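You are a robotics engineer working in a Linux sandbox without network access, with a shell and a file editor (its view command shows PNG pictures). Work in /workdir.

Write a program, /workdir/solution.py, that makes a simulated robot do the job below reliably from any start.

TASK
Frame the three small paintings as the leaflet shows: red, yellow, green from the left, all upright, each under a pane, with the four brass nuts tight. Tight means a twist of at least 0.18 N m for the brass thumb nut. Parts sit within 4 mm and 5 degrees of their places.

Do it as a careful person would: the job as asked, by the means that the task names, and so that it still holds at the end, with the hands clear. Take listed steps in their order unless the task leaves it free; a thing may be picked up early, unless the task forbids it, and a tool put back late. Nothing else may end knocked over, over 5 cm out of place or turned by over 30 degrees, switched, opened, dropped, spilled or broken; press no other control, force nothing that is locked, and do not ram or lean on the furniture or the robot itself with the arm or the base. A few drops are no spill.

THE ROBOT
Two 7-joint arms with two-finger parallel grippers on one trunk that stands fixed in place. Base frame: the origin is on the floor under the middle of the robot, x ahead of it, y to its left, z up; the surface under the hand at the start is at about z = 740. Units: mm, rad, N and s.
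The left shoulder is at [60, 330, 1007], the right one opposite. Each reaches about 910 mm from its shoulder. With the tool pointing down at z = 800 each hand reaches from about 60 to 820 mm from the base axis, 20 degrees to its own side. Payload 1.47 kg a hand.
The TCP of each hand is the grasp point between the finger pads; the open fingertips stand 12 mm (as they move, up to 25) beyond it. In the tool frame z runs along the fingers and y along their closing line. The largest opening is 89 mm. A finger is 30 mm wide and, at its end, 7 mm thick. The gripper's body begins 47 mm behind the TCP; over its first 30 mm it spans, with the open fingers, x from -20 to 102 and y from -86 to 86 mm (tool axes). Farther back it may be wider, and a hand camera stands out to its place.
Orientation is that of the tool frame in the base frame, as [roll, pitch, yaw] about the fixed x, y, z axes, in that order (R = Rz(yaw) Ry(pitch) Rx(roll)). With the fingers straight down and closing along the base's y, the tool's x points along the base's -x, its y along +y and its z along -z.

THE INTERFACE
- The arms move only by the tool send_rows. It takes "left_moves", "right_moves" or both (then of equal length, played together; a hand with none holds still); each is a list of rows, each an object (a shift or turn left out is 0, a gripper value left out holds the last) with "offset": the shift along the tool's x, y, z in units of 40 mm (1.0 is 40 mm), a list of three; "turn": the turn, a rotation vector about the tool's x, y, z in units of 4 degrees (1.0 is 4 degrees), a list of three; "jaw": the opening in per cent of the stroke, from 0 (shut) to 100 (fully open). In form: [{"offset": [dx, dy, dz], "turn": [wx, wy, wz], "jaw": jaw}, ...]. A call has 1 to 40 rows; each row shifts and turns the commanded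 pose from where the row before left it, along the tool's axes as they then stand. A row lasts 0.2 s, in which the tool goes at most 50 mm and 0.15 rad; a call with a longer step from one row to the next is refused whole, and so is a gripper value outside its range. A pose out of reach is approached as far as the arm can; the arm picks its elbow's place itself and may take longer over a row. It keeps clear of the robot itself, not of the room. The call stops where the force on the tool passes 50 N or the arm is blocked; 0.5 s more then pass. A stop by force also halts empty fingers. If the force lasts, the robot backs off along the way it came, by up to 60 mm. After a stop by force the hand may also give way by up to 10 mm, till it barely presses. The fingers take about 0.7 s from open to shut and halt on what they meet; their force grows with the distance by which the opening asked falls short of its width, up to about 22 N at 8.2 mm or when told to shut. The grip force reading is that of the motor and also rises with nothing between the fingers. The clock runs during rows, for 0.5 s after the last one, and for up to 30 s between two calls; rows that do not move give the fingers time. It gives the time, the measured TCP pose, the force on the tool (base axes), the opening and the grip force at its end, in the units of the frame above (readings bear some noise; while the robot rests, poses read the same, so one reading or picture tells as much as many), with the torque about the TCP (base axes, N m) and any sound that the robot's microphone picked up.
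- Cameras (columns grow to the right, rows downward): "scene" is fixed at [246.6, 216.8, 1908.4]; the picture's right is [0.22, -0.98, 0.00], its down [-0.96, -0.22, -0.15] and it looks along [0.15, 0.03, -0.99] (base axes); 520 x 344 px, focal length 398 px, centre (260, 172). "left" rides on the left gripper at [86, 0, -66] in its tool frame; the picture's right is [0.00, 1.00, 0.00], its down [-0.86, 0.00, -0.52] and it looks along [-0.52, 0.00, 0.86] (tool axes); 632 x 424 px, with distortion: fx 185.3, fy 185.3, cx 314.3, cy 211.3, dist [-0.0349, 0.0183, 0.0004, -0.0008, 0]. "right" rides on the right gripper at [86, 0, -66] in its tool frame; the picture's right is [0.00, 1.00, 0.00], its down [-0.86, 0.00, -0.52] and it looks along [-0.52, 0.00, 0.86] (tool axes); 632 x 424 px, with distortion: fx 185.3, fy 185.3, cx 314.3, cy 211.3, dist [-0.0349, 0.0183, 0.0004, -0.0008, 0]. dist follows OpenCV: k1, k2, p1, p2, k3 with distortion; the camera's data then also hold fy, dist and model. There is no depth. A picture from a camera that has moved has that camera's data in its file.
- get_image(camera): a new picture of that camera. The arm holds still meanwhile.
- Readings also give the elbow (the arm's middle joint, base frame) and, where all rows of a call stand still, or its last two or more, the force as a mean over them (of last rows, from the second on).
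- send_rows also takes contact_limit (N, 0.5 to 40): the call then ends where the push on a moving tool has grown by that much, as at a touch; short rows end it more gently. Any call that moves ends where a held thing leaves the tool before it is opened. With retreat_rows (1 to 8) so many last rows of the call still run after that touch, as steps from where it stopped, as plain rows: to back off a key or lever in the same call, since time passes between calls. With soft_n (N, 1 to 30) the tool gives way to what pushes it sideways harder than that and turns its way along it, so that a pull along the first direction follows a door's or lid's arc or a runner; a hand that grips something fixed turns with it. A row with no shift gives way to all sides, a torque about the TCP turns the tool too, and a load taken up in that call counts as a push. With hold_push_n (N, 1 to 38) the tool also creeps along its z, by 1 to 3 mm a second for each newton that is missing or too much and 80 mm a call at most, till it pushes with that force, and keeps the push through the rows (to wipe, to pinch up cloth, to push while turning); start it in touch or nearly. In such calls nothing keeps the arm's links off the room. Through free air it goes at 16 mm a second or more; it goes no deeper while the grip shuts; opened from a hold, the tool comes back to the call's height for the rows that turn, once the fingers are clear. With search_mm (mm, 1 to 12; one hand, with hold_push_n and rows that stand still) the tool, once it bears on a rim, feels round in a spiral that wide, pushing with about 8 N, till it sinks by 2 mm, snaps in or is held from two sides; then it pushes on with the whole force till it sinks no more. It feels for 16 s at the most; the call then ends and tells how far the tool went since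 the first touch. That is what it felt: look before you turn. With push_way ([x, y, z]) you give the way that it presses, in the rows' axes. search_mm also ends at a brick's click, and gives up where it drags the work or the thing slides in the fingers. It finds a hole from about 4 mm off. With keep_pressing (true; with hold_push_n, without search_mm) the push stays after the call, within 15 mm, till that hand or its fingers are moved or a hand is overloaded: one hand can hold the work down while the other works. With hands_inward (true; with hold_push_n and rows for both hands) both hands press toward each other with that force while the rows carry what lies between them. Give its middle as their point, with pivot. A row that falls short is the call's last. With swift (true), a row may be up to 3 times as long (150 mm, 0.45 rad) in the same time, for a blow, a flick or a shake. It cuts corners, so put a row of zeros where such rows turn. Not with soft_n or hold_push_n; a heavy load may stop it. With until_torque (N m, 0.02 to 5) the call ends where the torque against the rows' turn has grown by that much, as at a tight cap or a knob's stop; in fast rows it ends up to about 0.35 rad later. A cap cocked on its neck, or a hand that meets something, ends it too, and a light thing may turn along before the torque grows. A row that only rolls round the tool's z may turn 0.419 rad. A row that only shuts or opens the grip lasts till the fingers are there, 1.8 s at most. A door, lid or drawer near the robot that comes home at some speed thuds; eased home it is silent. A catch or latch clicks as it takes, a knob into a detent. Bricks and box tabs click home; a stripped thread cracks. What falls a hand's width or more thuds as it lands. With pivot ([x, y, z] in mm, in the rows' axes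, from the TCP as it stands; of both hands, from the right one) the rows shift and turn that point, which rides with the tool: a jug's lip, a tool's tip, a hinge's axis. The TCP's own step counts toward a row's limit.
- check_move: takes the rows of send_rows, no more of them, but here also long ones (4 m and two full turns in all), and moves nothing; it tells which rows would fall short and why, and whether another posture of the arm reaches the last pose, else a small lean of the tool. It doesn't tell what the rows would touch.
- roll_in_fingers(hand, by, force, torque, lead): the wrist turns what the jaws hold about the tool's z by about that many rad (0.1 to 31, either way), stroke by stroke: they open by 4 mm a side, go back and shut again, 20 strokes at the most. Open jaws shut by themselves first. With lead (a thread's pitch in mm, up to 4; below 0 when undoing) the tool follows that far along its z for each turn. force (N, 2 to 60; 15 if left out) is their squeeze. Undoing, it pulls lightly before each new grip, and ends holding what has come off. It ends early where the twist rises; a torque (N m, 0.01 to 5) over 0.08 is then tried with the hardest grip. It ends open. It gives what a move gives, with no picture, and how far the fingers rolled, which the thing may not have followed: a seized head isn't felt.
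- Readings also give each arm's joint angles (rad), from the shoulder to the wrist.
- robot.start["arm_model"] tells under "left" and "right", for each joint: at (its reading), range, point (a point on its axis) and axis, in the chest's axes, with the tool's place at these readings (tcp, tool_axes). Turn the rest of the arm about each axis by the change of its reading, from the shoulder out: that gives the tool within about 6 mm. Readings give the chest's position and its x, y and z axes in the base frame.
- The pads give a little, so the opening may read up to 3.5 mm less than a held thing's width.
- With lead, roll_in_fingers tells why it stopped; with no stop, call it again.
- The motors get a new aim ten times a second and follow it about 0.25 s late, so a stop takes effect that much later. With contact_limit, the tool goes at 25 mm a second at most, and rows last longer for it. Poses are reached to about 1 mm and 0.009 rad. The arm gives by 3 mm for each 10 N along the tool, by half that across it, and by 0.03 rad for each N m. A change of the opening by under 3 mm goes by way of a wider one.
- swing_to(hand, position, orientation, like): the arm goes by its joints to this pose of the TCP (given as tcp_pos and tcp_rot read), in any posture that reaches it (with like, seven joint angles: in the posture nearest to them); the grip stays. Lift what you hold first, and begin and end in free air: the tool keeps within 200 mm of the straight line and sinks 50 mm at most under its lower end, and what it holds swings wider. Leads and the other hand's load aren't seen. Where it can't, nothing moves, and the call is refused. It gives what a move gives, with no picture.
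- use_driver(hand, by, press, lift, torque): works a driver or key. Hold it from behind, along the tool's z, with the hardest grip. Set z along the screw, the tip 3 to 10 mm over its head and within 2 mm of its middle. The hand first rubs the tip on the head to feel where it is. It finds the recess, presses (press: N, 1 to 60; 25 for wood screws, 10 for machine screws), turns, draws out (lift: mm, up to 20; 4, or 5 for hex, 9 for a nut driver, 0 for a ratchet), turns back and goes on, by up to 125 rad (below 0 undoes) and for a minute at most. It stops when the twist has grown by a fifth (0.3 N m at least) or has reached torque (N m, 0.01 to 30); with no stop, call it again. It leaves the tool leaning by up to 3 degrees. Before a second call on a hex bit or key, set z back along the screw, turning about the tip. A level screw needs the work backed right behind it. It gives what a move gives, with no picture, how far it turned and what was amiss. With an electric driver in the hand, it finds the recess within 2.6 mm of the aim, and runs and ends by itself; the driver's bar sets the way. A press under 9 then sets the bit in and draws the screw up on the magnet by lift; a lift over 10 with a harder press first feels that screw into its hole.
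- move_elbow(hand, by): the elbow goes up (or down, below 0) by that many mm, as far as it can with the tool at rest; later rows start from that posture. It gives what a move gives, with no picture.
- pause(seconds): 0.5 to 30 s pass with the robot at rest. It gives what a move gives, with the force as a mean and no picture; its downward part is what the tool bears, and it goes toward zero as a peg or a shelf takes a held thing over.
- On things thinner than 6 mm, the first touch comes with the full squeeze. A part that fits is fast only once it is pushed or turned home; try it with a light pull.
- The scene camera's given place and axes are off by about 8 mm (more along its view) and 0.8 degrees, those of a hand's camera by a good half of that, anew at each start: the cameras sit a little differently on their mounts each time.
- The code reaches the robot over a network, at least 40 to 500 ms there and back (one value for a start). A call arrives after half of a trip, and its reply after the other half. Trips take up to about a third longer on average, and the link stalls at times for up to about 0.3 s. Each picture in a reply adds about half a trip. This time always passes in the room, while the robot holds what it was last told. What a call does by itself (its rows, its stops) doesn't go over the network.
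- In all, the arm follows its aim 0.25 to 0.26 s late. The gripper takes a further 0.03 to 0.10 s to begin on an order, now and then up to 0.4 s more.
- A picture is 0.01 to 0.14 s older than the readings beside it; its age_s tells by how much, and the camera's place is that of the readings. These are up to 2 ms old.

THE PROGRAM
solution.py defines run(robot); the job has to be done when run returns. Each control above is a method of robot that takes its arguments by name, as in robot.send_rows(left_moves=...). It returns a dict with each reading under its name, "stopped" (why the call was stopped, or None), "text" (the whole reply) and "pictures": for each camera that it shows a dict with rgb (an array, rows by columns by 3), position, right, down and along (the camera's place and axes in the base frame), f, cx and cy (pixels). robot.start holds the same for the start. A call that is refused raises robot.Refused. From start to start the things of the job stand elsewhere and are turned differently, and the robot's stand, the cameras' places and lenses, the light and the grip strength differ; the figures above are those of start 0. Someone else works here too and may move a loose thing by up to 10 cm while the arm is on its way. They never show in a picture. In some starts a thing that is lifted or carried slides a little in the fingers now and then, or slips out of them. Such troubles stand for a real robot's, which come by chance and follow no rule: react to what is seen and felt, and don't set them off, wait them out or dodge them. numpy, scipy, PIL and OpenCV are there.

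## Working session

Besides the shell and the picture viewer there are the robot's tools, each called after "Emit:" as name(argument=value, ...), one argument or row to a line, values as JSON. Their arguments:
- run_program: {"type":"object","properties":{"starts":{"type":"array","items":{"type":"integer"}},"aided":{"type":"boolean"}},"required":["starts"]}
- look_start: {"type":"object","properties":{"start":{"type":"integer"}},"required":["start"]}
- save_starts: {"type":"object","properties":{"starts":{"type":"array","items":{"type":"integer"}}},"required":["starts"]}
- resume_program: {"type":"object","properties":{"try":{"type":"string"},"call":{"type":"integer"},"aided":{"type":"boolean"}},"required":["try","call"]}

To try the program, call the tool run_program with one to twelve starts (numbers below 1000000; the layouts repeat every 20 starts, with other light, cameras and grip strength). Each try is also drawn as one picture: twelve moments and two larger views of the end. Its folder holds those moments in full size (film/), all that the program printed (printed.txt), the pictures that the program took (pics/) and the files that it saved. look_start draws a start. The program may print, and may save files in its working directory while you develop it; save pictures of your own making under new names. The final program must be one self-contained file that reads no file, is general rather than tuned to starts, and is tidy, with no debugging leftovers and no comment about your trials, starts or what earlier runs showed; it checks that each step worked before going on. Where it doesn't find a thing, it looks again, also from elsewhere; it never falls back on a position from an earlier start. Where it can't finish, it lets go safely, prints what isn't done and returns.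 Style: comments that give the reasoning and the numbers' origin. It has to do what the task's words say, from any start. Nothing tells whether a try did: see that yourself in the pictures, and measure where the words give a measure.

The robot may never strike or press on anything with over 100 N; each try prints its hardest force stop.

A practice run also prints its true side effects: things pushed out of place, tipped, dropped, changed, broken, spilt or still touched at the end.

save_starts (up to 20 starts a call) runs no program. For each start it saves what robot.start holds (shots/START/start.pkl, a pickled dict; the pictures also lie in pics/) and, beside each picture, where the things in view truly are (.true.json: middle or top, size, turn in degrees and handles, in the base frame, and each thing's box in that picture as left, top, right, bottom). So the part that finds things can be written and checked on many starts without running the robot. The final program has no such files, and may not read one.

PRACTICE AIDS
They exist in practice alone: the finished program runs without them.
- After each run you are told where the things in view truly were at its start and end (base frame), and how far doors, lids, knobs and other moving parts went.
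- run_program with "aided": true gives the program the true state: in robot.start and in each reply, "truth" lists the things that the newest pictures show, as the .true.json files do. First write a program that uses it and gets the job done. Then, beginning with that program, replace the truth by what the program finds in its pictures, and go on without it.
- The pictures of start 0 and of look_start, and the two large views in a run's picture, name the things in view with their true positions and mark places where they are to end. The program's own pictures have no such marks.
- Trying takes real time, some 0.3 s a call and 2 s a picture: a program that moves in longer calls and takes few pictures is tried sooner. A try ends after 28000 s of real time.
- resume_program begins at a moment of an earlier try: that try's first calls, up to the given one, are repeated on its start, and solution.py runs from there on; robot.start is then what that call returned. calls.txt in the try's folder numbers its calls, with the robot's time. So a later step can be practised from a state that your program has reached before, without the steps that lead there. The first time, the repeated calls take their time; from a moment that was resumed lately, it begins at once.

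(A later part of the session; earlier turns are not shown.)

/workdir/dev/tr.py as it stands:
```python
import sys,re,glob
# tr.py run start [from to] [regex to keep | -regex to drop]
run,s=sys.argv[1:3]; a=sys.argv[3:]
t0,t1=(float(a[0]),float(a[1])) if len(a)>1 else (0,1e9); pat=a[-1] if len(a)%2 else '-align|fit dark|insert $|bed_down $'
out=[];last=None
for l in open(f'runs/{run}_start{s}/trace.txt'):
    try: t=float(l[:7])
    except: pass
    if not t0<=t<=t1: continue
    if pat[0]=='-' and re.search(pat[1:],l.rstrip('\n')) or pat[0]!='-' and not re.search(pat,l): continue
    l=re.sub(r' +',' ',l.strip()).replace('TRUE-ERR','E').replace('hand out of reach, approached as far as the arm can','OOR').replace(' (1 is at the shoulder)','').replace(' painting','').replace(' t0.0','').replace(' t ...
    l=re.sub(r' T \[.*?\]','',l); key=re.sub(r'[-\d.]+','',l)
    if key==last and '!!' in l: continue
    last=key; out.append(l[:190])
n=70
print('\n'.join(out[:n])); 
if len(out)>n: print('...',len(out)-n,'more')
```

Emit:
run_program(
  starts=[0,9,4,18],
  aided=true,
)

```text
start 0: the program ran to its end; ended at 2216 s after 1044 calls; force stops 0; side effects: none; picture: runs/016_start0/film.png
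truly, at the start (base frame, mm): frame back middle [494.0, 169.0, 765.0], turned -175.0 degrees; red painting middle [490.0, -120.0, 757.0], turned -91.0 degrees; acrylic pane middle [596.0, -34.0, 756.0], turned -91.0 degrees; yellow painting middle [490.0, -207.0, 757.0], turned -91.0 degrees; acrylic pane middle [595.0, -121.0, 756.0], turned -91.0 degrees; green painting middle [491.0, -33.0, 757.0], turned -91.0 degrees; acrylic pane middle [595.0, -208.0, 756.0], turned -91.0 degrees; window mount middle [484.0, 445.0, 756.0], turned 3.0 degrees; short frame rail middle [312.0, -13.0, 753.0], turned 97.0 degrees; long frame rail middle [470.0, 679.0, 747.0], turned 2.0 degrees; short frame rail middle [396.0, -289.0, 747.0], turned 2.0 degrees; long frame rail middle [415.0, 582.0, 760.0], turned 6.0 degrees; brass thumb nut middle [401.0, -145.0, 753.0], turned -78.0 degrees; brass thumb nut middle [411.0, -226.0, 753.0], turned 89.0 degrees; brass thumb nut middle [361.0, -204.0, 753.0], turned -68.0 degrees; brass thumb nut middle [293.0, -302.0, 747.0], turned 44.0 degrees
truly, at the end (base frame, mm): frame back middle [494.0, 170.0, 765.0], turned -175.0 degrees; red painting middle [575.0, 177.0, 757.0], turned -175.0 degrees; acrylic pane middle [575.0, 176.0, 762.0], turned -175.0 degrees; yellow painting middle [494.0, 170.0, 757.0], turned -175.0 degrees; acrylic pane middle [412.0, 164.0, 762.0], turned 5.0 degrees; green painting middle [412.0, 163.0, 757.0], turned -175.0 degrees; acrylic pane middle [493.0, 170.0, 762.0], turned 4.0 degrees; window mount middle [493.0, 170.0, 767.0], turned -175.0 degrees; short frame rail middle [626.0, 181.0, 776.0], turned 95.0 degrees; long frame rail middle [499.0, 109.0, 776.0], turned 5.0 degrees; short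 frame rail middle [361.0, 158.0, 776.0], turned -85.0 degrees; long frame rail middle [415.0, 582.0, 760.0], turned 6.0 degrees; brass thumb nut middle [401.0, -145.0, 753.0], turned -78.0 degrees; brass thumb nut middle [480.0, 46.0, 747.0], turned 30.0 degrees; brass thumb nut middle [361.0, -204.0, 753.0], turned -68.0 degrees; brass thumb nut middle [293.0, -302.0, 747.0], turned 44.0 degrees
Trying again: a long rail was not where it had been.
Trying again: the frame is not where it was.
Trying again: the frame is not where it was.
Trying again: the frame is not where it was.
Trying again: the frame is not where it was.
Trying again: the frame is not where it was.
Trying again: the frame is not where it was.
Trying again: the frame is not where it was.
Trying again: the frame is not where it was.
Trying again: the frame is not where it was.
Trying again: the frame is not where it was.
Trying again: the frame is not where it was.
Trying again: the frame is not where it was.
Trying again: the frame is not where it was.
Trying again: the frame is not where it was.
Stopped: the frame is not where it was. Not in place: nut, nut, nut, nut.
2215.8 END real 3287 s

start 9: the program ran to its end; ended at 1923 s after 853 calls; force stops 0; side effects: none; picture: runs/016_start9/film.png
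truly, at the start (base frame, mm): frame back middle [541.0, 183.0, 765.0], turned -91.0 degrees; red painting middle [485.0, -125.0, 757.0], turned -90.0 degrees; acrylic pane middle [590.0, -38.0, 756.0], turned -90.0 degrees; yellow painting middle [485.0, -212.0, 757.0], turned -90.0 degrees; acrylic pane middle [590.0, -125.0, 756.0], turned -90.0 degrees; green painting middle [485.0, -38.0, 757.0], turned -90.0 degrees; acrylic pane middle [590.0, -212.0, 756.0], turned -90.0 degrees; window mount middle [483.0, 452.0, 756.0], turned -1.0 degrees; short frame rail middle [407.0, -70.0, 757.0], turned -90.0 degrees; long frame rail middle [484.0, 559.0, 761.0], turned -1.0 degrees; short frame rail middle [326.0, 115.0, 747.0], turned 72.0 degrees; long frame rail middle [448.0, 671.0, 754.0], turned 27.0 degrees; brass thumb nut middle [370.0, -189.0, 753.0], turned -13.0 degrees; brass thumb nut middle [407.0, -252.0, 753.0], turned -61.0 degrees; brass thumb nut middle [309.0, -184.0, 750.0], turned -162.0 degrees; brass thumb nut middle [307.0, -306.0, 747.0], turned -142.0 degrees
truly, at the end (base frame, mm): frame back middle [540.0, 185.0, 765.0], turned -91.0 degrees; red painting middle [542.0, 267.0, 757.0], turned -90.0 degrees; acrylic pane middle [540.0, 267.0, 762.0], turned -91.0 degrees; yellow painting middle [540.0, 185.0, 757.0], turned -91.0 degrees; acrylic pane middle [540.0, 185.0, 762.0], turned -91.0 degrees; green painting middle [539.0, 102.0, 757.0], turned -91.0 degrees; acrylic pane middle [538.0, 103.0, 762.0], turned -91.0 degrees; window mount middle [539.0, 185.0, 767.0], turned -91.0 degrees; short frame rail middle [541.0, 318.0, 776.0], turned -1.0 degrees; long frame rail middle [601.0, 184.0, 776.0], turned -91.0 degrees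; short frame rail middle [538.0, 51.0, 776.0], turned 180.0 degrees; long frame rail middle [480.0, 185.0, 776.0], turned -91.0 degrees; brass thumb nut middle [407.0, 44.0, 747.0], turned -126.0 degrees; brass thumb nut middle [482.0, 318.0, 789.0], turned -47.0 degrees; brass thumb nut middle [309.0, -184.0, 750.0], turned -162.0 degrees; brass thumb nut middle [602.0, 317.0, 789.0], turned 87.0 degrees
Trying again: the frame is not where it was.
Trying again: the frame is not where it was.
Trying again: the frame is not where it was.
Trying again: the frame is not where it was.
Trying again: the frame is not where it was.
Trying again: the frame is not where it was.
Trying again: the frame is not where it was.
Trying again: the frame is not where it was.
Trying again: the frame is not where it was.
Trying again: the frame is not where it was.
Trying again: the frame is not where it was.
Stopped: the frame is not where it was. Not in place: nut, nut.
1922.9 END real 2795 s

start 4: the program ran to its end; ended at 2446 s after 1021 calls; force stops 0; side effects: none; picture: runs/016_start4/film.png
truly, at the start (base frame, mm): frame back middle [442.0, 128.0, 765.0], turned 14.0 degrees; red painting middle [485.0, -225.0, 757.0], turned -90.0 degrees; acrylic pane middle [590.0, -138.0, 756.0], turned -90.0 degrees; yellow painting middle [485.0, -312.0, 757.0], turned -90.0 degrees; acrylic pane middle [590.0, -225.0, 756.0], turned -90.0 degrees; green painting middle [485.0, -138.0, 757.0], turned -90.0 degrees; acrylic pane middle [590.0, -312.0, 756.0], turned -90.0 degrees; window mount middle [471.0, 344.0, 756.0], turned 2.0 degrees; short frame rail middle [467.0, -36.0, 747.0], turned 158.0 degrees; long frame rail middle [412.0, 447.0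, 761.0], turned 2.0 degrees; short frame rail middle [357.0, -118.0, 757.0], turned -96.0 degrees; long frame rail middle [531.0, 589.0, 747.0], turned -3.0 degrees; brass thumb nut middle [407.0, -280.0, 753.0], turned 90.0 degrees; brass thumb nut middle [533.0, -400.0, 747.0], turned 1.0 degrees; brass thumb nut middle [305.0, -312.0, 747.0], turned -40.0 degrees; brass thumb nut middle [325.0, -375.0, 750.0], turned -16.0 degrees
truly, at the end (base frame, mm): frame back middle [443.0, 129.0, 765.0], turned 14.0 degrees; red painting middle [521.0, 149.0, 757.0], turned -166.0 degrees; acrylic pane middle [521.0, 149.0, 762.0], turned 14.0 degrees; yellow painting middle [442.0, 129.0, 757.0], turned -166.0 degrees; acrylic pane middle [363.0, 109.0, 762.0], turned 14.0 degrees; green painting middle [364.0, 109.0, 757.0], turned -166.0 degrees; acrylic pane middle [442.0, 129.0, 762.0], turned 14.0 degrees; window mount middle [444.0, 129.0, 767.0], turned 14.0 degrees; short frame rail middle [313.0, 95.0, 776.0], turned 104.0 degrees; long frame rail middle [649.0, 72.0, 747.0], turned -90.0 degrees; short frame rail middle [572.0, 161.0, 776.0], turned -76.0 degrees; long frame rail middle [429.0, 447.0, 761.0], turned 2.0 degrees; brass thumb nut middle [407.0, -280.0, 753.0], turned 90.0 degrees; brass thumb nut middle [533.0, -400.0, 747.0], turned 1.0 degrees; brass thumb nut middle [305.0, -312.0, 747.0], turned -40.0 degrees; brass thumb nut middle [325.0, -375.0, 750.0], turned -16.0 degrees
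Trying again: the frame is not where it was.
While putting a part down: the left hand fell short of where it was sent.
Trying again: a long rail was not where it had been.
Trying again: the frame is not where it was.
While putting a part down: the left hand fell short of where it was sent.
Trying again: a long rail was not where it had been.
Trying again: the frame is not where it was.
While putting a part down: the left hand fell short of where it was sent.
Trying again: the left hand fell short of where it was sent.
Trying again: the frame is not where it was.
While putting a part down: the left hand fell short of where it was sent.
Stopped: a long rail was not where it had been. Not in place: long rail, nut, nut, nut, nut.
2445.5 END real 3634 s

start 18: the program ran to its end; ended at 1187 s after 787 calls; force stops 0; side effects: none; picture: runs/016_start18/film.png
truly, at the start (base frame, mm): frame back middle [571.0, 127.0, 765.0], turned -91.0 degrees; red painting middle [535.0, -175.0, 757.0], turned -90.0 degrees; acrylic pane middle [640.0, -88.0, 756.0], turned -90.0 degrees; yellow painting middle [535.0, -262.0, 757.0], turned -90.0 degrees; acrylic pane middle [640.0, -175.0, 756.0], turned -90.0 degrees; green painting middle [535.0, -88.0, 757.0], turned -90.0 degrees; acrylic pane middle [640.0, -262.0, 756.0], turned -90.0 degrees; window mount middle [527.0, 393.0, 756.0], turned -1.0 degrees; short frame rail middle [400.0, -331.0, 755.0], turned -92.0 degrees; long frame rail middle [491.0, 619.0, 747.0], turned -179.0 degrees; short frame rail middle [397.0, 156.0, 747.0], turned -39.0 degrees; long frame rail middle [531.0, 552.0, 761.0], turned -1.0 degrees; brass thumb nut middle [457.0, -230.0, 753.0], turned 90.0 degrees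; brass thumb nut middle [458.0, -295.0, 753.0], turned 37.0 degrees; brass thumb nut middle [405.0, -230.0, 753.0], turned 90.0 degrees; brass thumb nut middle [345.0, -361.0, 747.0], turned 114.0 degrees
truly, at the end (base frame, mm): frame back middle [571.0, 127.0, 765.0], turned -91.0 degrees; red painting middle [573.0, 209.0, 757.0], turned -91.0 degrees; acrylic pane middle [571.0, 45.0, 762.0], turned -91.0 degrees; yellow painting middle [570.0, 127.0, 757.0], turned -91.0 degrees; acrylic pane middle [572.0, 209.0, 762.0], turned -91.0 degrees; green painting middle [571.0, 45.0, 757.0], turned -90.0 degrees; acrylic pane middle [571.0, 126.0, 762.0], turned -91.0 degrees; window mount middle [527.0, 396.0, 756.0], turned 179.0 degrees; short frame rail middle [400.0, -331.0, 755.0], turned -92.0 degrees; long frame rail middle [491.0, 619.0, 747.0], turned -179.0 degrees; short frame rail middle [397.0, 156.0, 747.0], turned -39.0 degrees; long frame rail middle [531.0, 552.0, 761.0], turned -1.0 degrees; brass thumb nut middle [457.0, -230.0, 753.0], turned 90.0 degrees; brass thumb nut middle [458.0, -295.0, 753.0], turned 37.0 degrees; brass thumb nut middle [405.0, -230.0, 753.0], turned 90.0 degrees; brass thumb nut middle [345.0, -361.0, 747.0], turned 114.0 degrees
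Trying again: the window mount slipped out of the left hand.
Trying again: the window mount slipped out of the left hand.
Trying again: the window mount slipped out of the left hand.
Trying again: a window mount was not where it had been.
Trying again: the window mount does not go into its place.
While putting a part down: the window mount slipped out of the left hand.
Stopped: the window mount does not go into its place. Not in place: window mount, short rail, short rail, long rail, long rail, nut, nut, nut, nut.
1186.3 END real 1524 s
```

```bash
cd /workdir && grep -n "fill =" runs/016_start9/trace.txt | cut -c1-70 | head -20; python dev/tr.py 016 9 395 700 "fill|TROUB|feel|jaw|measure|fit|sight ->|touch|!!|track|pick |untw"
```

```text
13:  66.6 fill ===== red painting [-82.   0.  14.]
36: 132.9 fill ===== yellow painting [ 0.  0. 14.]
58: 181.2 fill ===== green painting [82.  0. 14.]
85: 251.7 fill ===== pane [82.  0. 20.]
110: 303.5 fill ===== pane [-82.   0.  20.]
153: 409.3 fill ===== pane [ 0.  0. 20.]
175: 452.2 fill ===== window mount [ 0.  0. 24.]
195: 501.0 fill ===== short rail [-133.    0.   28.]
230: 576.5 fill ===== short rail [133.   0.  28.]
249: 626.2 fill ===== long rail [  0. -60.  28.]
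268: 676.9 fill ===== long rail [ 0. 60. 28.]
287: 728.8 fill ===== nut [-133.  -60.   42.]
310: 942.8 fill ===== nut [-133.   60.   42.]
333:1165.7 fill ===== nut [133. -60.  42.]
357:1226.2 fill ===== nut [133. -60.  42.]
381:1287.6 fill ===== nut [133. -60.  42.]
405:1350.9 fill ===== nut [133. -60.  42.]
429:1413.7 fill ===== nut [133. -60.  42.]
453:1476.3 fill ===== nut [133. -60.  42.]
477:1539.7 fill ===== nut [133. -60.  42.]
396.9 untwist right [0.003, -0.501, -0.62, 2.372, -0.3, 1.204, -0.443]
406.1 untwist right [-0.052, 0.461, 0.623, 1.758, -0.309, 1.023, 0.691]
409.3 measure # [40, 41] (589.9 -125.1 753.7 y89.8 t1.0) sup 0.61 n 74 E [-0.1 -0.1 -0.3] yaw -0.2
409.3 fill ===== pane [ 0. 0. 20.]
420.2 measure # [42, 43] (590.1 -124.7 753.8 y90.0 t0.2) sup 0.75 n 92 E [ 0.1 0.3 -0.2] yaw 0.0
420.2 pick left cost 0.3 grip (0.0 10.0 22.8 y90.0) goal (540.8 183.0 760.1 y88.7) seat j [0.702, 1.045, 0.216, 0.826, -0.195, 1.286, 0.866]
424.3 fit teal # [44] sup 0.86 n 65 moved [-0.14 0.41 -0.14] [ 0.14 -0. -0.11]
428.2 feel -> left -1.2 of 7.0 tips 754.7 part F [0.4, -1.2, -0.9]
432.9 jaw -> 0: w 52.1 f 21 tips 753.8 F [0.7, -0.7, -0.1]
438.2 fit teal # [45] sup 1.00 n 46 moved [ 0.03 -0.15 0.59] [-0.12 -0.52 -0.03]
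438.2 fit dark # [45] sup 0.63 n 53 moved [-0.56 -0.12 0. ] [ 0. -0. 0.]
438.2 fit brass # [45] sup 0.55 n 101 moved [-0.45 -0.35 0. ] [0. 0. 0.06]
438.2 track_frame -> True (540.5 183.5 740.1 y-91.2) E [-0.5 0.5 0.1] yaw -0.2
438.2 sight -> (496.8 183.5 809.7 y88.8 t1.0) E [-0.2 0.4 -0.3] yaw -0.2 tilt 1 elbow [150.0, 307.3, 1289.0]
444.8 feel -> left 1.5 of 3.5 tips 764.2 part [539.5 183.8 764.8] F [0.5, -0.4, 0.5] stop
445.8 jaw -> 64: w 64.0 f 0 tips 766.5 F [0.1, 0.1, 0.1]
452.2 feel -> left 5.1 of 14.0 tips 763.4 part F [0.4, -0.6, 0.3] stop
452.2 touch -> 23.3
452.2 fill ===== window mount [ 0. 0. 24.]
466.8 measure # [46, 47] (483.2 452.1 754.4 y-0.6 t0.1) sup 1.00 n 462 E [0.2 0.1 0.4] yaw 0.4
466.8 pick left cost 1.2 grip (-41.0 0.0 24.1 y-90.0) goal (540.5 183.5 764.1 y-91.2) seat j [-0.07, -0.178, -0.222, 2.482, -0.051, 0.833, 1.297]
470.6 fit ivory # [48] sup 1.00 n 131 moved [ 0.08 0.07 -0.24] [ 0.17 0.06 -0.04]
474.7 feel -> left -0.3 of 6.9 tips 754.7 part F [0.0, 0.5, -0.3]
477.4 jaw -> 0: w 36.1 f 21 tips 752.9 F [0.2, 0.6, -0.3]
483.5 fit ivory # [49] sup 0.91 n 88 moved [ 0.19 -0.26 -0.67] [-0.05 0.32 0.17]
483.5 fit dark # [49] sup 0.92 n 58 moved [ 0.43 -0.01 -0. ] [-0. -0. -0.05]
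483.5 fit brass # [49] sup 0.90 n 91 moved [ 0.39 -0. -0. ] [-0. -0. -0.06]
483.5 track_frame -> True (540.5 183.1 740.1 y-91.3) E [-0.5 0.1 0.1] yaw -0.3
483.5 sight -> (497.6 184.5 809.4 y-90.7 t0.5) E [-0.4 -0.5 0.4] yaw 0.3 tilt 1 elbow [151.2, 311.1, 1288.2]
495.2 feel -> left 1.0 of 29.7 tips 763.8 part [539.4 183.2 764.7] F [-0.7, 0.6, 0.5]
496.2 jaw -> 48: w 48.5 f 0 tips 764.0 F [0.3, 0.5, 0.0]
501.0 measure # [50, 51] (539.4 183.4 765.0 y-91.3) sup 0.98 n 453 E [ 0.4 0.4 -0. ] yaw -0.3
501.0 fill ===== short rail [-133. 0. 28.]
516.4 measure # [52, 53] (407.6 -69.8 750.0 y90.1 t4.3) sup 0.74 n 151 E [ 0. 0.3 -0. ] yaw 0.1
516.4 pick left cost 0.0 grip (0.0 0.0 29.1 y0.0) goal (543.5 316.0 768.1 y178.7) seat j [0.421, 0.218, 0.51, 2.157, -0.152, 0.796, -0.564]
521.9 fit wood # [54] sup 0.68 n 69 moved [ 0.4 0.01 -0.21] [ 0.02 -0.47 -0.09]
525.9 feel -> left 1.1 of 12.7 tips 753.2 part F [1.7, 0.2, -0.2]
527.1 jaw -> 0: w 24.5 f 21 tips 752.5 F [0.8, 0.7, -0.1]
533.2 fit wood # [55] sup 0.64 n 48 moved [ 0.12 0.12 -0.4 ] [ 0.74 -0.22 0.02]
533.2 fit ivory # [55] sup 0.93 n 136 moved [ 0.01 -1.15 0. ] [-0. -0. -0.11]
533.2 fit brass # [55] sup 0.54 n 27 moved [0.08 0.23 0. ] [-0. -0. 0.05]
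533.2 track_frame -> True (540.7 183.0 740.1 y-91.2) E [-0.3 -0. 0.1] yaw -0.2
533.2 sight -> (499.7 317.3 809.9 y178.7 t0.9) E [-0.3 0.4 -1.1] yaw -0.3 tilt 4 elbow [139.2, 329.5, 1293.4]
540.6 feel -> left 1.5 of 26.8 tips 772.4 part [543.3 316.5 768.1] F [-0.5, 0.3, -0.3] stop
541.7 jaw -> 36: w 36.4 f 0 tips 773.1 F [-0.5, 0.1, -0.3]
546.4 measure # [56, 57] (544.0 316.0 769.2 y178.6 t8.3) sup 0.59 n 119 E [-0. 0. 0.1] yaw -0.4
546.4 pick left cost 0.0 grip (0.0 0.0 29.1 y0.0) goal (543.6 315.9 768.1 y178.8) seat j [-0.066, 0.126, -0.024, 2.166, 0.005, 0.852, -0.115]
552.0 fit wood # [58] sup 0.59 n 59 moved [-0.55 0.36 -0.08] [-0.44 0.29 0.15]
556.0 feel -> left -0.4 of 12.8 tips 769.3 part F [0.5, 0.5, -0.7]
557.2 jaw -> 0: w 24.8 f 21 tips 770.0 F [0.1, -1.9, 2.1]
560.9 fit wood # [59] sup 0.61 n 47 moved [ 0.54 -0.4 -0.39] [-0.55 -0.93 0.06]
560.9 fit ivory # [59] sup 0.81 n 120 moved [ 0.04 -1.41 0. ] [-0. -0. -0.16]
560.9 fit brass # [59] sup 0.66 n 35 moved [0.09 0.21 0. ] [-0. -0. 0.06]
560.9 track_frame -> True (540.9 182.9 740.1 y-91.2) E [-0.1 -0.1 0.1] yaw -0.2
560.9 sight -> (497.9 316.1 808.1 y178.9 t0.9) E [ 0. 0.1 -0.9] yaw -0.1 tilt 5 elbow [140.8, 330.1, 1293.7]
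570.9 feel -> left 2.3 of 27.4 tips 772.6 part [543.1 316.8 768.9] F [-0.3, -1.0, -0.7] stop
571.9 jaw -> 37: w 37.3 f 0 tips 773.3 F [0.2, 0.3, 0.0]
576.5 measure # [60, 61] (543.6 315.8 768.2 y178.8 t4.1) sup 0.63 n 127 E [-0.4 0.3 -0.8] yaw -0.2
576.5 fill ===== short rail [133. 0. 28.]
594.2 measure # [62, 63] (325.9 115.2 739.6 y72.2 t1.6) sup 0.89 n 181 E [ 0.1 0.1 -0.4] yaw 0.2
594.2 pick left cost 0.0 grip (0.0 0.0 29.1 y0.0) goal (538.2 49.9 768.1 y178.8) seat j [0.428, -0.461, 0.304, 2.819, 0.19, 0.778, -1.297]
597.8 fit wood # [64] sup 0.82 n 83 moved [0.07 0.18 0.06] [-0.18 -0.1 0.01]
601.8 feel -> left 0.1 of 13.7 tips 743.3 part F [0.1, 0.2, 0.1]
602.9 jaw -> 0: w 24.0 f 21 tips 742.7 F [0.1, 1.5, 0.3]
609.6 fit wood # [65] sup 0.70 n 53 moved [ 0.27 -0.09 -0.4 ] [-0.54 -0.3 0.1 ]
609.6 fit ivory # [65] sup 0.81 n 107 moved [-1.02 -1.73 0. ] [-0. 0. 0.1]
609.6 fit brass # [65] sup 0.62 n 10 moved [-0.28 -0.31 0. ] [ 0. -0. -0.07]
609.6 track_frame -> True (540.6 183.2 740.1 y-91.2) E [-0.4 0.2 0.1] yaw -0.2
609.6 sight -> (491.5 49.8 810.1 y178.7 t0.8) E [-0.4 -0.3 -0.9] yaw -0.3 tilt 2 elbow [187.6, 269.9, 1271.5]
620.5 feel -> left 1.4 of 27.1 tips 771.7 part [538.3 49.9 767.9] F [0.3, 0.3, 0.6] stop
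... 20 more
```

```bash
cd /workdir; ls; wc -l src/*.py dev/*.py
```

```text
dev
pics
runs
shots
solution.py
src
start0
view
    86 src/a_geo.py
   159 src/b_shapes.py
   224 src/c_vision.py
   122 src/d_search.py
   194 src/e_hand.py
   240 src/f_room.py
   299 src/g_scout.py
   262 src/h_job.py
    47 dev/armlib.py
     6 dev/build.py
    21 dev/cam0.py
    29 dev/col.py
    73 dev/collect.py
     8 dev/data.py
     5 dev/ed.py
    86 dev/exp10.py
    33 dev/exp15.py
   109 dev/exp9.py
    59 dev/geo1.py
    33 dev/geo2.py
    49 dev/geo3.py
    16 dev/geo4.py
   106 dev/hook.py
    19 dev/lay.py
    25 dev/lg.py
    14 dev/t1.py
     7 dev/t2.py
    16 dev/t3.py
     7 dev/t4.py
    32 dev/t5.py
     7 dev/t6.py
    25 dev/t7.py
    23 dev/t8.py
    16 dev/t9.py
    25 dev/tile.py
    17 dev/tr.py
    20 dev/u1.py
    17 dev/u2.py
    25 dev/u3.py
    16 dev/u4.py
    24 dev/u5.py
    11 dev/u6.py
    13 dev/u7.py
    17 dev/u8.py
    41 dev/vt.py
  2683 total
```

```bash
cd /workdir; cat src/a_geo.py src/b_shapes.py
```

```text
import itertools

import cv2
import numpy as np
from scipy.spatial.transform import Rotation

TABLE = 740.0                # height of the table; the frame's own height is measured
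UP = np.array([0.0, 0.0, 1.0])
DOWN = np.diag([-1.0, 1.0, -1.0, 1.0])     # tool pointing down, camera towards -x


class Trouble(Exception):
    """A step did not work; the text says which."""


# ---------------------------------------------------------------------------
# Poses: 4 x 4 matrices in mm; angles in degrees
# ---------------------------------------------------------------------------

def pose(place=(0, 0, 0), yaw=0.0, tilt=(0, 0, 0)):
    """Turned by yaw about z, then by the rotation vector tilt, then put at place."""
    result = np.eye(4)
    turn = Rotation.from_rotvec(np.radians(tilt)) * Rotation.from_rotvec(np.radians(yaw) * UP)
    result[:3, :3], result[:3, 3] = turn.as_matrix(), place
    return result


def inverse(matrix):
    return np.linalg.inv(matrix)


def apply(matrix, points):
    return np.asarray(points, float) @ matrix[:3, :3].T + matrix[:3, 3]


def turn_of(matrix):
    return np.degrees(Rotation.from_matrix(matrix[:3, :3]).as_rotvec())


def tilt_of(matrix):
    """The rotation vector that leans the upright onto the pose's z axis."""
    axis = np.cross(UP, matrix[:3, 2])
    size = np.linalg.norm(axis)
    return axis * np.degrees(np.arctan2(size, matrix[2, 2])) / max(size, 1e-9)


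def yaw_of(matrix):
    level = pose(tilt=-tilt_of(matrix)) @ matrix
    return np.degrees(np.arctan2(level[1, 0], level[0, 0]))


def lean_of(matrix):
    return np.linalg.norm(tilt_of(matrix))


def apart(a, b):
    """Level distance between two poses."""
    return np.linalg.norm(a[:2, 3] - b[:2, 3])


def unit(vectors):
    return vectors / np.maximum(np.linalg.norm(vectors, axis=-1, keepdims=True), 1e-9)


def ramp(value, zero, one):
    return np.clip((value - zero) / (one - zero), 0, 1)


def box(length, width, bottom, top, x=0.0, y=0.0):
    return np.array([[x - length / 2, y - width / 2, bottom], [x + length / 2, y + width / 2, top]])


def corners(where, solid):
    return apply(where, list(itertools.product(*solid.T)))


def rays_hit(eye, points, boxes, reach):
    """Which rays from eye through points meet a box within reach times the point's distance."""
    way = points - eye
    way = np.where(abs(way) < 1e-9, 1e-9, way)
    hit = np.zeros(len(points), bool)
    for low, high in boxes:
        a, b = (low - eye) / way, (high - eye) / way
        enter, leave = np.minimum(a, b).max(1), np.maximum(a, b).min(1)
        hit |= (enter < leave) & (enter < reach) & (leave > 0)
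    return hit
# ---------------------------------------------------------------------------
# The parts. Each has its origin in the middle of its underside. Sizes were
# measured with the hand cameras; every fit of the kit has 1 mm of play.
# ---------------------------------------------------------------------------

PITCH = 82.0                 # between pockets, and between the mount's windows
STUDS = [(x, y) for x in (-133.0, 133.0) for y in (-60.0, 60.0)]
POCKET_FLOOR, FRAME_TOP, MOUNT_TOP, RAIL_TOP, STUD_TOP = 14.0, 24.0, 28.0, 42.0, 50.0
# The leaflet is an A3 card that leans back; its origin is the middle of its foot. The box is
# 10 mm too large each way, and thick enough to take in the stand behind the card.
LEAFLET, LEAFLET_LEAN = box(60, 440, -10, 307, x=30), 30.0

# How an edge of each material shows: weights on log (R, G, B), and by how much that sum is
# at least higher on the material than on what may lie behind it. Brass is yellow, or glares white.
# A pane is clear; only its side faces show, as teal lines.
CONTRAST = {'dark': [((0, -1.5, 1), 0.15)], 'ivory': [((0, 0, 1), 0.12)], 'print': [((0, 0, -1), 0.30)],
            'wood': [((1, -1, 0), 0.10)], 'brass': [((0, 1, -1), 0.25), ((1, 0, 0), 0.35)],
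            'bore': [((0, 1, 0), 0.25)], 'teal': [((-1, 1, 0), 0.015)]}


class Edges:
    """Points on edges of one material, with the edge's direction and its two faces' normals."""

    def __init__(self, material, samples, solids=()):
        self.material, self.solids = material, solids
        self.point, self.along, self.face, self.other = (np.array(a, float) for a in zip(*samples))


def rectangle(length, width, z, x=0.0, face=1, hollow=False, step=5.0):
    """Samples round the rim of a top (face 1) or underside (-1), short of the corners."""
    for axis, sign in itertools.product((0, 1), (-1, 1)):
        normal, along = np.eye(3)[axis] * sign, np.eye(3)[1 - axis]
        half, span = (length, width)[axis] / 2, (length, width)[1 - axis] / 2 - 2.5
        for t in np.linspace(-span, span, max(5, int(2 * span / step))):
            yield normal * half + along * t + (x, 0, z), along, face * UP, -normal if hollow else normal


def circle(radius, z, x=0.0, y=0.0, face=1, hollow=False, count=16):
    for angle in np.arange(count) * 2 * np.pi / count:
        normal = np.array([np.cos(angle), np.sin(angle), 0])
        yield normal * radius + (x, y, z), np.cross(UP, normal), face * UP, -normal if hollow else normal


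def cylinder_side(radius, heights, x=0.0, y=0.0, count=24):
    """Lines up a cylinder's side; in each view two of them are its outline."""
    half = pose(yaw=180 / count)[:3, :3]
    for z in heights:
        for point, _, _, normal in circle(radius, z, x, y, count=count):
            yield point, UP, half @ normal, half.T @ normal


def block(solid):
    """Samples on the twelve edges of a box that is centred on the z axis."""
    (_, _, bottom), (x, y, top) = solid
    yield from rectangle(2 * x, 2 * y, top)
    yield from rectangle(2 * x, 2 * y, bottom, face=-1)
    for i, j, z in itertools.product((-1, 1), (-1, 1), np.linspace(bottom + 2, top - 2, 2)):
        yield (i * x, j * y, z), UP, (i, 0, 0), (0, j, 0)


def stud_edges(bottom):
    """The studs as far as they stand out above the given height, up to where their points taper."""
    top = STUD_TOP - 1.8
    return Edges('brass', [s for x, y in STUDS for s in itertools.chain(
        circle(2.9, top, x, y), cylinder_side(2.9, np.arange(top - 0.7, bottom + 1, -1.5), x, y))])


class Shape:
    """What is known of a kind of part.

    edges   what a pose is fitted to
    colour, stencil   the map and the pattern (+1 on the part, -1 off it) that it is searched with
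    turns   the yaws that leave it the same
    holds   ways to grip it: (x, y, yaw of the tool, width)
    depth   how far below its top the fingertips go
    """

    def __init__(self, name, size, edges, colour, stencil, turns=(0, 180), holds=(), depth=0.0):
        self.name, self.size, self.edges = name, np.array(size, float), edges
        self.colour, self.stencil = colour, stencil
        self.turns, self.holds, self.depth = turns, holds, depth
        self.solid = box(size[0], size[1], 0, size[2])
        self.view_yaw = 0 if colour == 'wood' else 90
        self.least = 0.45


def within(x, y, length, width):
    return (abs(x) <= length / 2) & (abs(y) <= width / 2)


def in_windows(x, y, length, width):
    return sum(within(x - k * PITCH, y, length, width) for k in (-1, 0, 1)) > 0


def patch(length, width):
    """A filled oblong in a clear border, whose ends count as much as its sides."""
    return lambda x, y: (1.0 * within(x, y, length - 4, width - 4)
                         - within(x, abs(y) - width / 2 - 7, length, 8) / length * width
                         - within(abs(x) - length / 2 - 7, y, 8, width))


def frame_shape():
    # Pockets 54 x 78, joined by a channel 28 wide that breaks their long sides.
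    pockets = [[s for s in rectangle(54, 78, FRAME_TOP, k * PITCH, hollow=True) if abs(s[0][1]) > 16]
               for k in (-1, 0, 1)]
    edges = [Edges('dark', samples) for samples in (rectangle(290, 144, FRAME_TOP), *pockets)]
    return Shape('frame back', (290, 144, FRAME_TOP), edges, 'dark',
                 lambda x, y: (1.0 * (within(x, y, 286, 140) & ~in_windows(x, y, 58, 82) & (abs(y) > 16))
                               - in_windows(x, y, 48, 72) - (within(x, y, 322, 176) & ~within(x, y, 302, 156))),
                 holds=[(k * PITCH, y, 0, 33) for k in (-1, 0, 1) for y in (-55.5, 55.5)], depth=7)


def mount_shape():
    windows = [s for k in (-1, 0, 1) for s in rectangle(46, 70, 4, k * PITCH, hollow=True)]
    # The stencil leaves out the border, so that it also fits once the rails cover that.
    return Shape('window mount', (290, 144, 4), [Edges('ivory', [*rectangle(290, 144, 4), *windows])], 'ivory',
                 lambda x, y: 1.0 * (within(x, y, 238, 92) & ~in_windows(x, y, 50, 74)) - in_windows(x, y, 42, 66),
                 holds=[(x, y, 90, 36) for y in (0, -15, 15) for x in (-41, 41)], depth=4.8)


# A pad begins 3 mm above the fingertip, so a plate must be gripped deeper than that.
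PLATE_HOLDS = [(0, y, 90, 52) for y in (0, -10, 10, -20, 20)]


def painting_shape(colour):
    # The print inside the white border shows from every side and on every ground.
    edges = Edges('print', rectangle(47.8, 71.8, 6, step=3))
    return Shape(colour + ' painting', (52, 76, 6), [edges], colour, patch(48, 72), (0,), PLATE_HOLDS, 4.2)


def pane_shape():
    return Shape('pane', (52, 76, 4), [Edges('teal', rectangle(52, 76, 2, step=3))], 'teal',
                 lambda x, y: (1.0 * (within(x, y, 54, 78) & ~within(x, y, 49, 73))
                               - (within(x, y, 42, 66) | within(x, y, 70, 94) & ~within(x, y, 62, 86))),
                 holds=PLATE_HOLDS, depth=4.2)


def rail_shape(name, length, hole, tongue, holds):
    """Rails meet in half laps: tongues 24 long and 7 thick, below (0) or on top (7)."""
    slab, body = box(length, 24, tongue, tongue + 7), box(length - 48, 24, 7 - tongue, 14 - tongue)
    outline = [s for solid in (slab, body) for s in block(solid)
               if s[0][2] != 7 or abs(s[0][0]) > length / 2 - 23]
    holes = [s for x in (-hole, hole) for s in circle(4, tongue + 7, x, hollow=True)]
    return Shape(name, (length, 24, 14), [Edges('wood', outline, (slab, body)), Edges('bore', holes)], 'wood',
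                 patch(length, 26), holds=[(x, 0, 0, 24) for x in holds], depth=10.5)


def nut_shape():
    outline = [*circle(12.2, 13.6, count=24), *circle(12.2, 0.4, face=-1, count=24), *cylinder_side(12.4, (3, 7, 11))]
    edges = [Edges('brass', outline), Edges('bore', circle(3.3, 14, hollow=True))]
    return Shape('nut', (26, 26, 14), edges, 'brass',
                 lambda x, y: 1.0 * (np.hypot(x, y) < 12) - (abs(np.hypot(x, y) - 21) < 3),
                 range(0, 360, 30), [(0, 0, yaw, 26) for yaw in range(0, 180, 30)], 10.5)


FRAME, MOUNT, PANE, NUT = frame_shape(), mount_shape(), pane_shape(), nut_shape()
PAINTINGS = [painting_shape(colour) for colour in ('red', 'yellow', 'green')]
SHORT_RAIL = rail_shape('short rail', 144, 60, 0, (0, -15, 15, -28, 28))
LONG_RAIL = rail_shape('long rail', 290, 133, 7, (-50, 50, -70, 70, -90, 90, 0))
```

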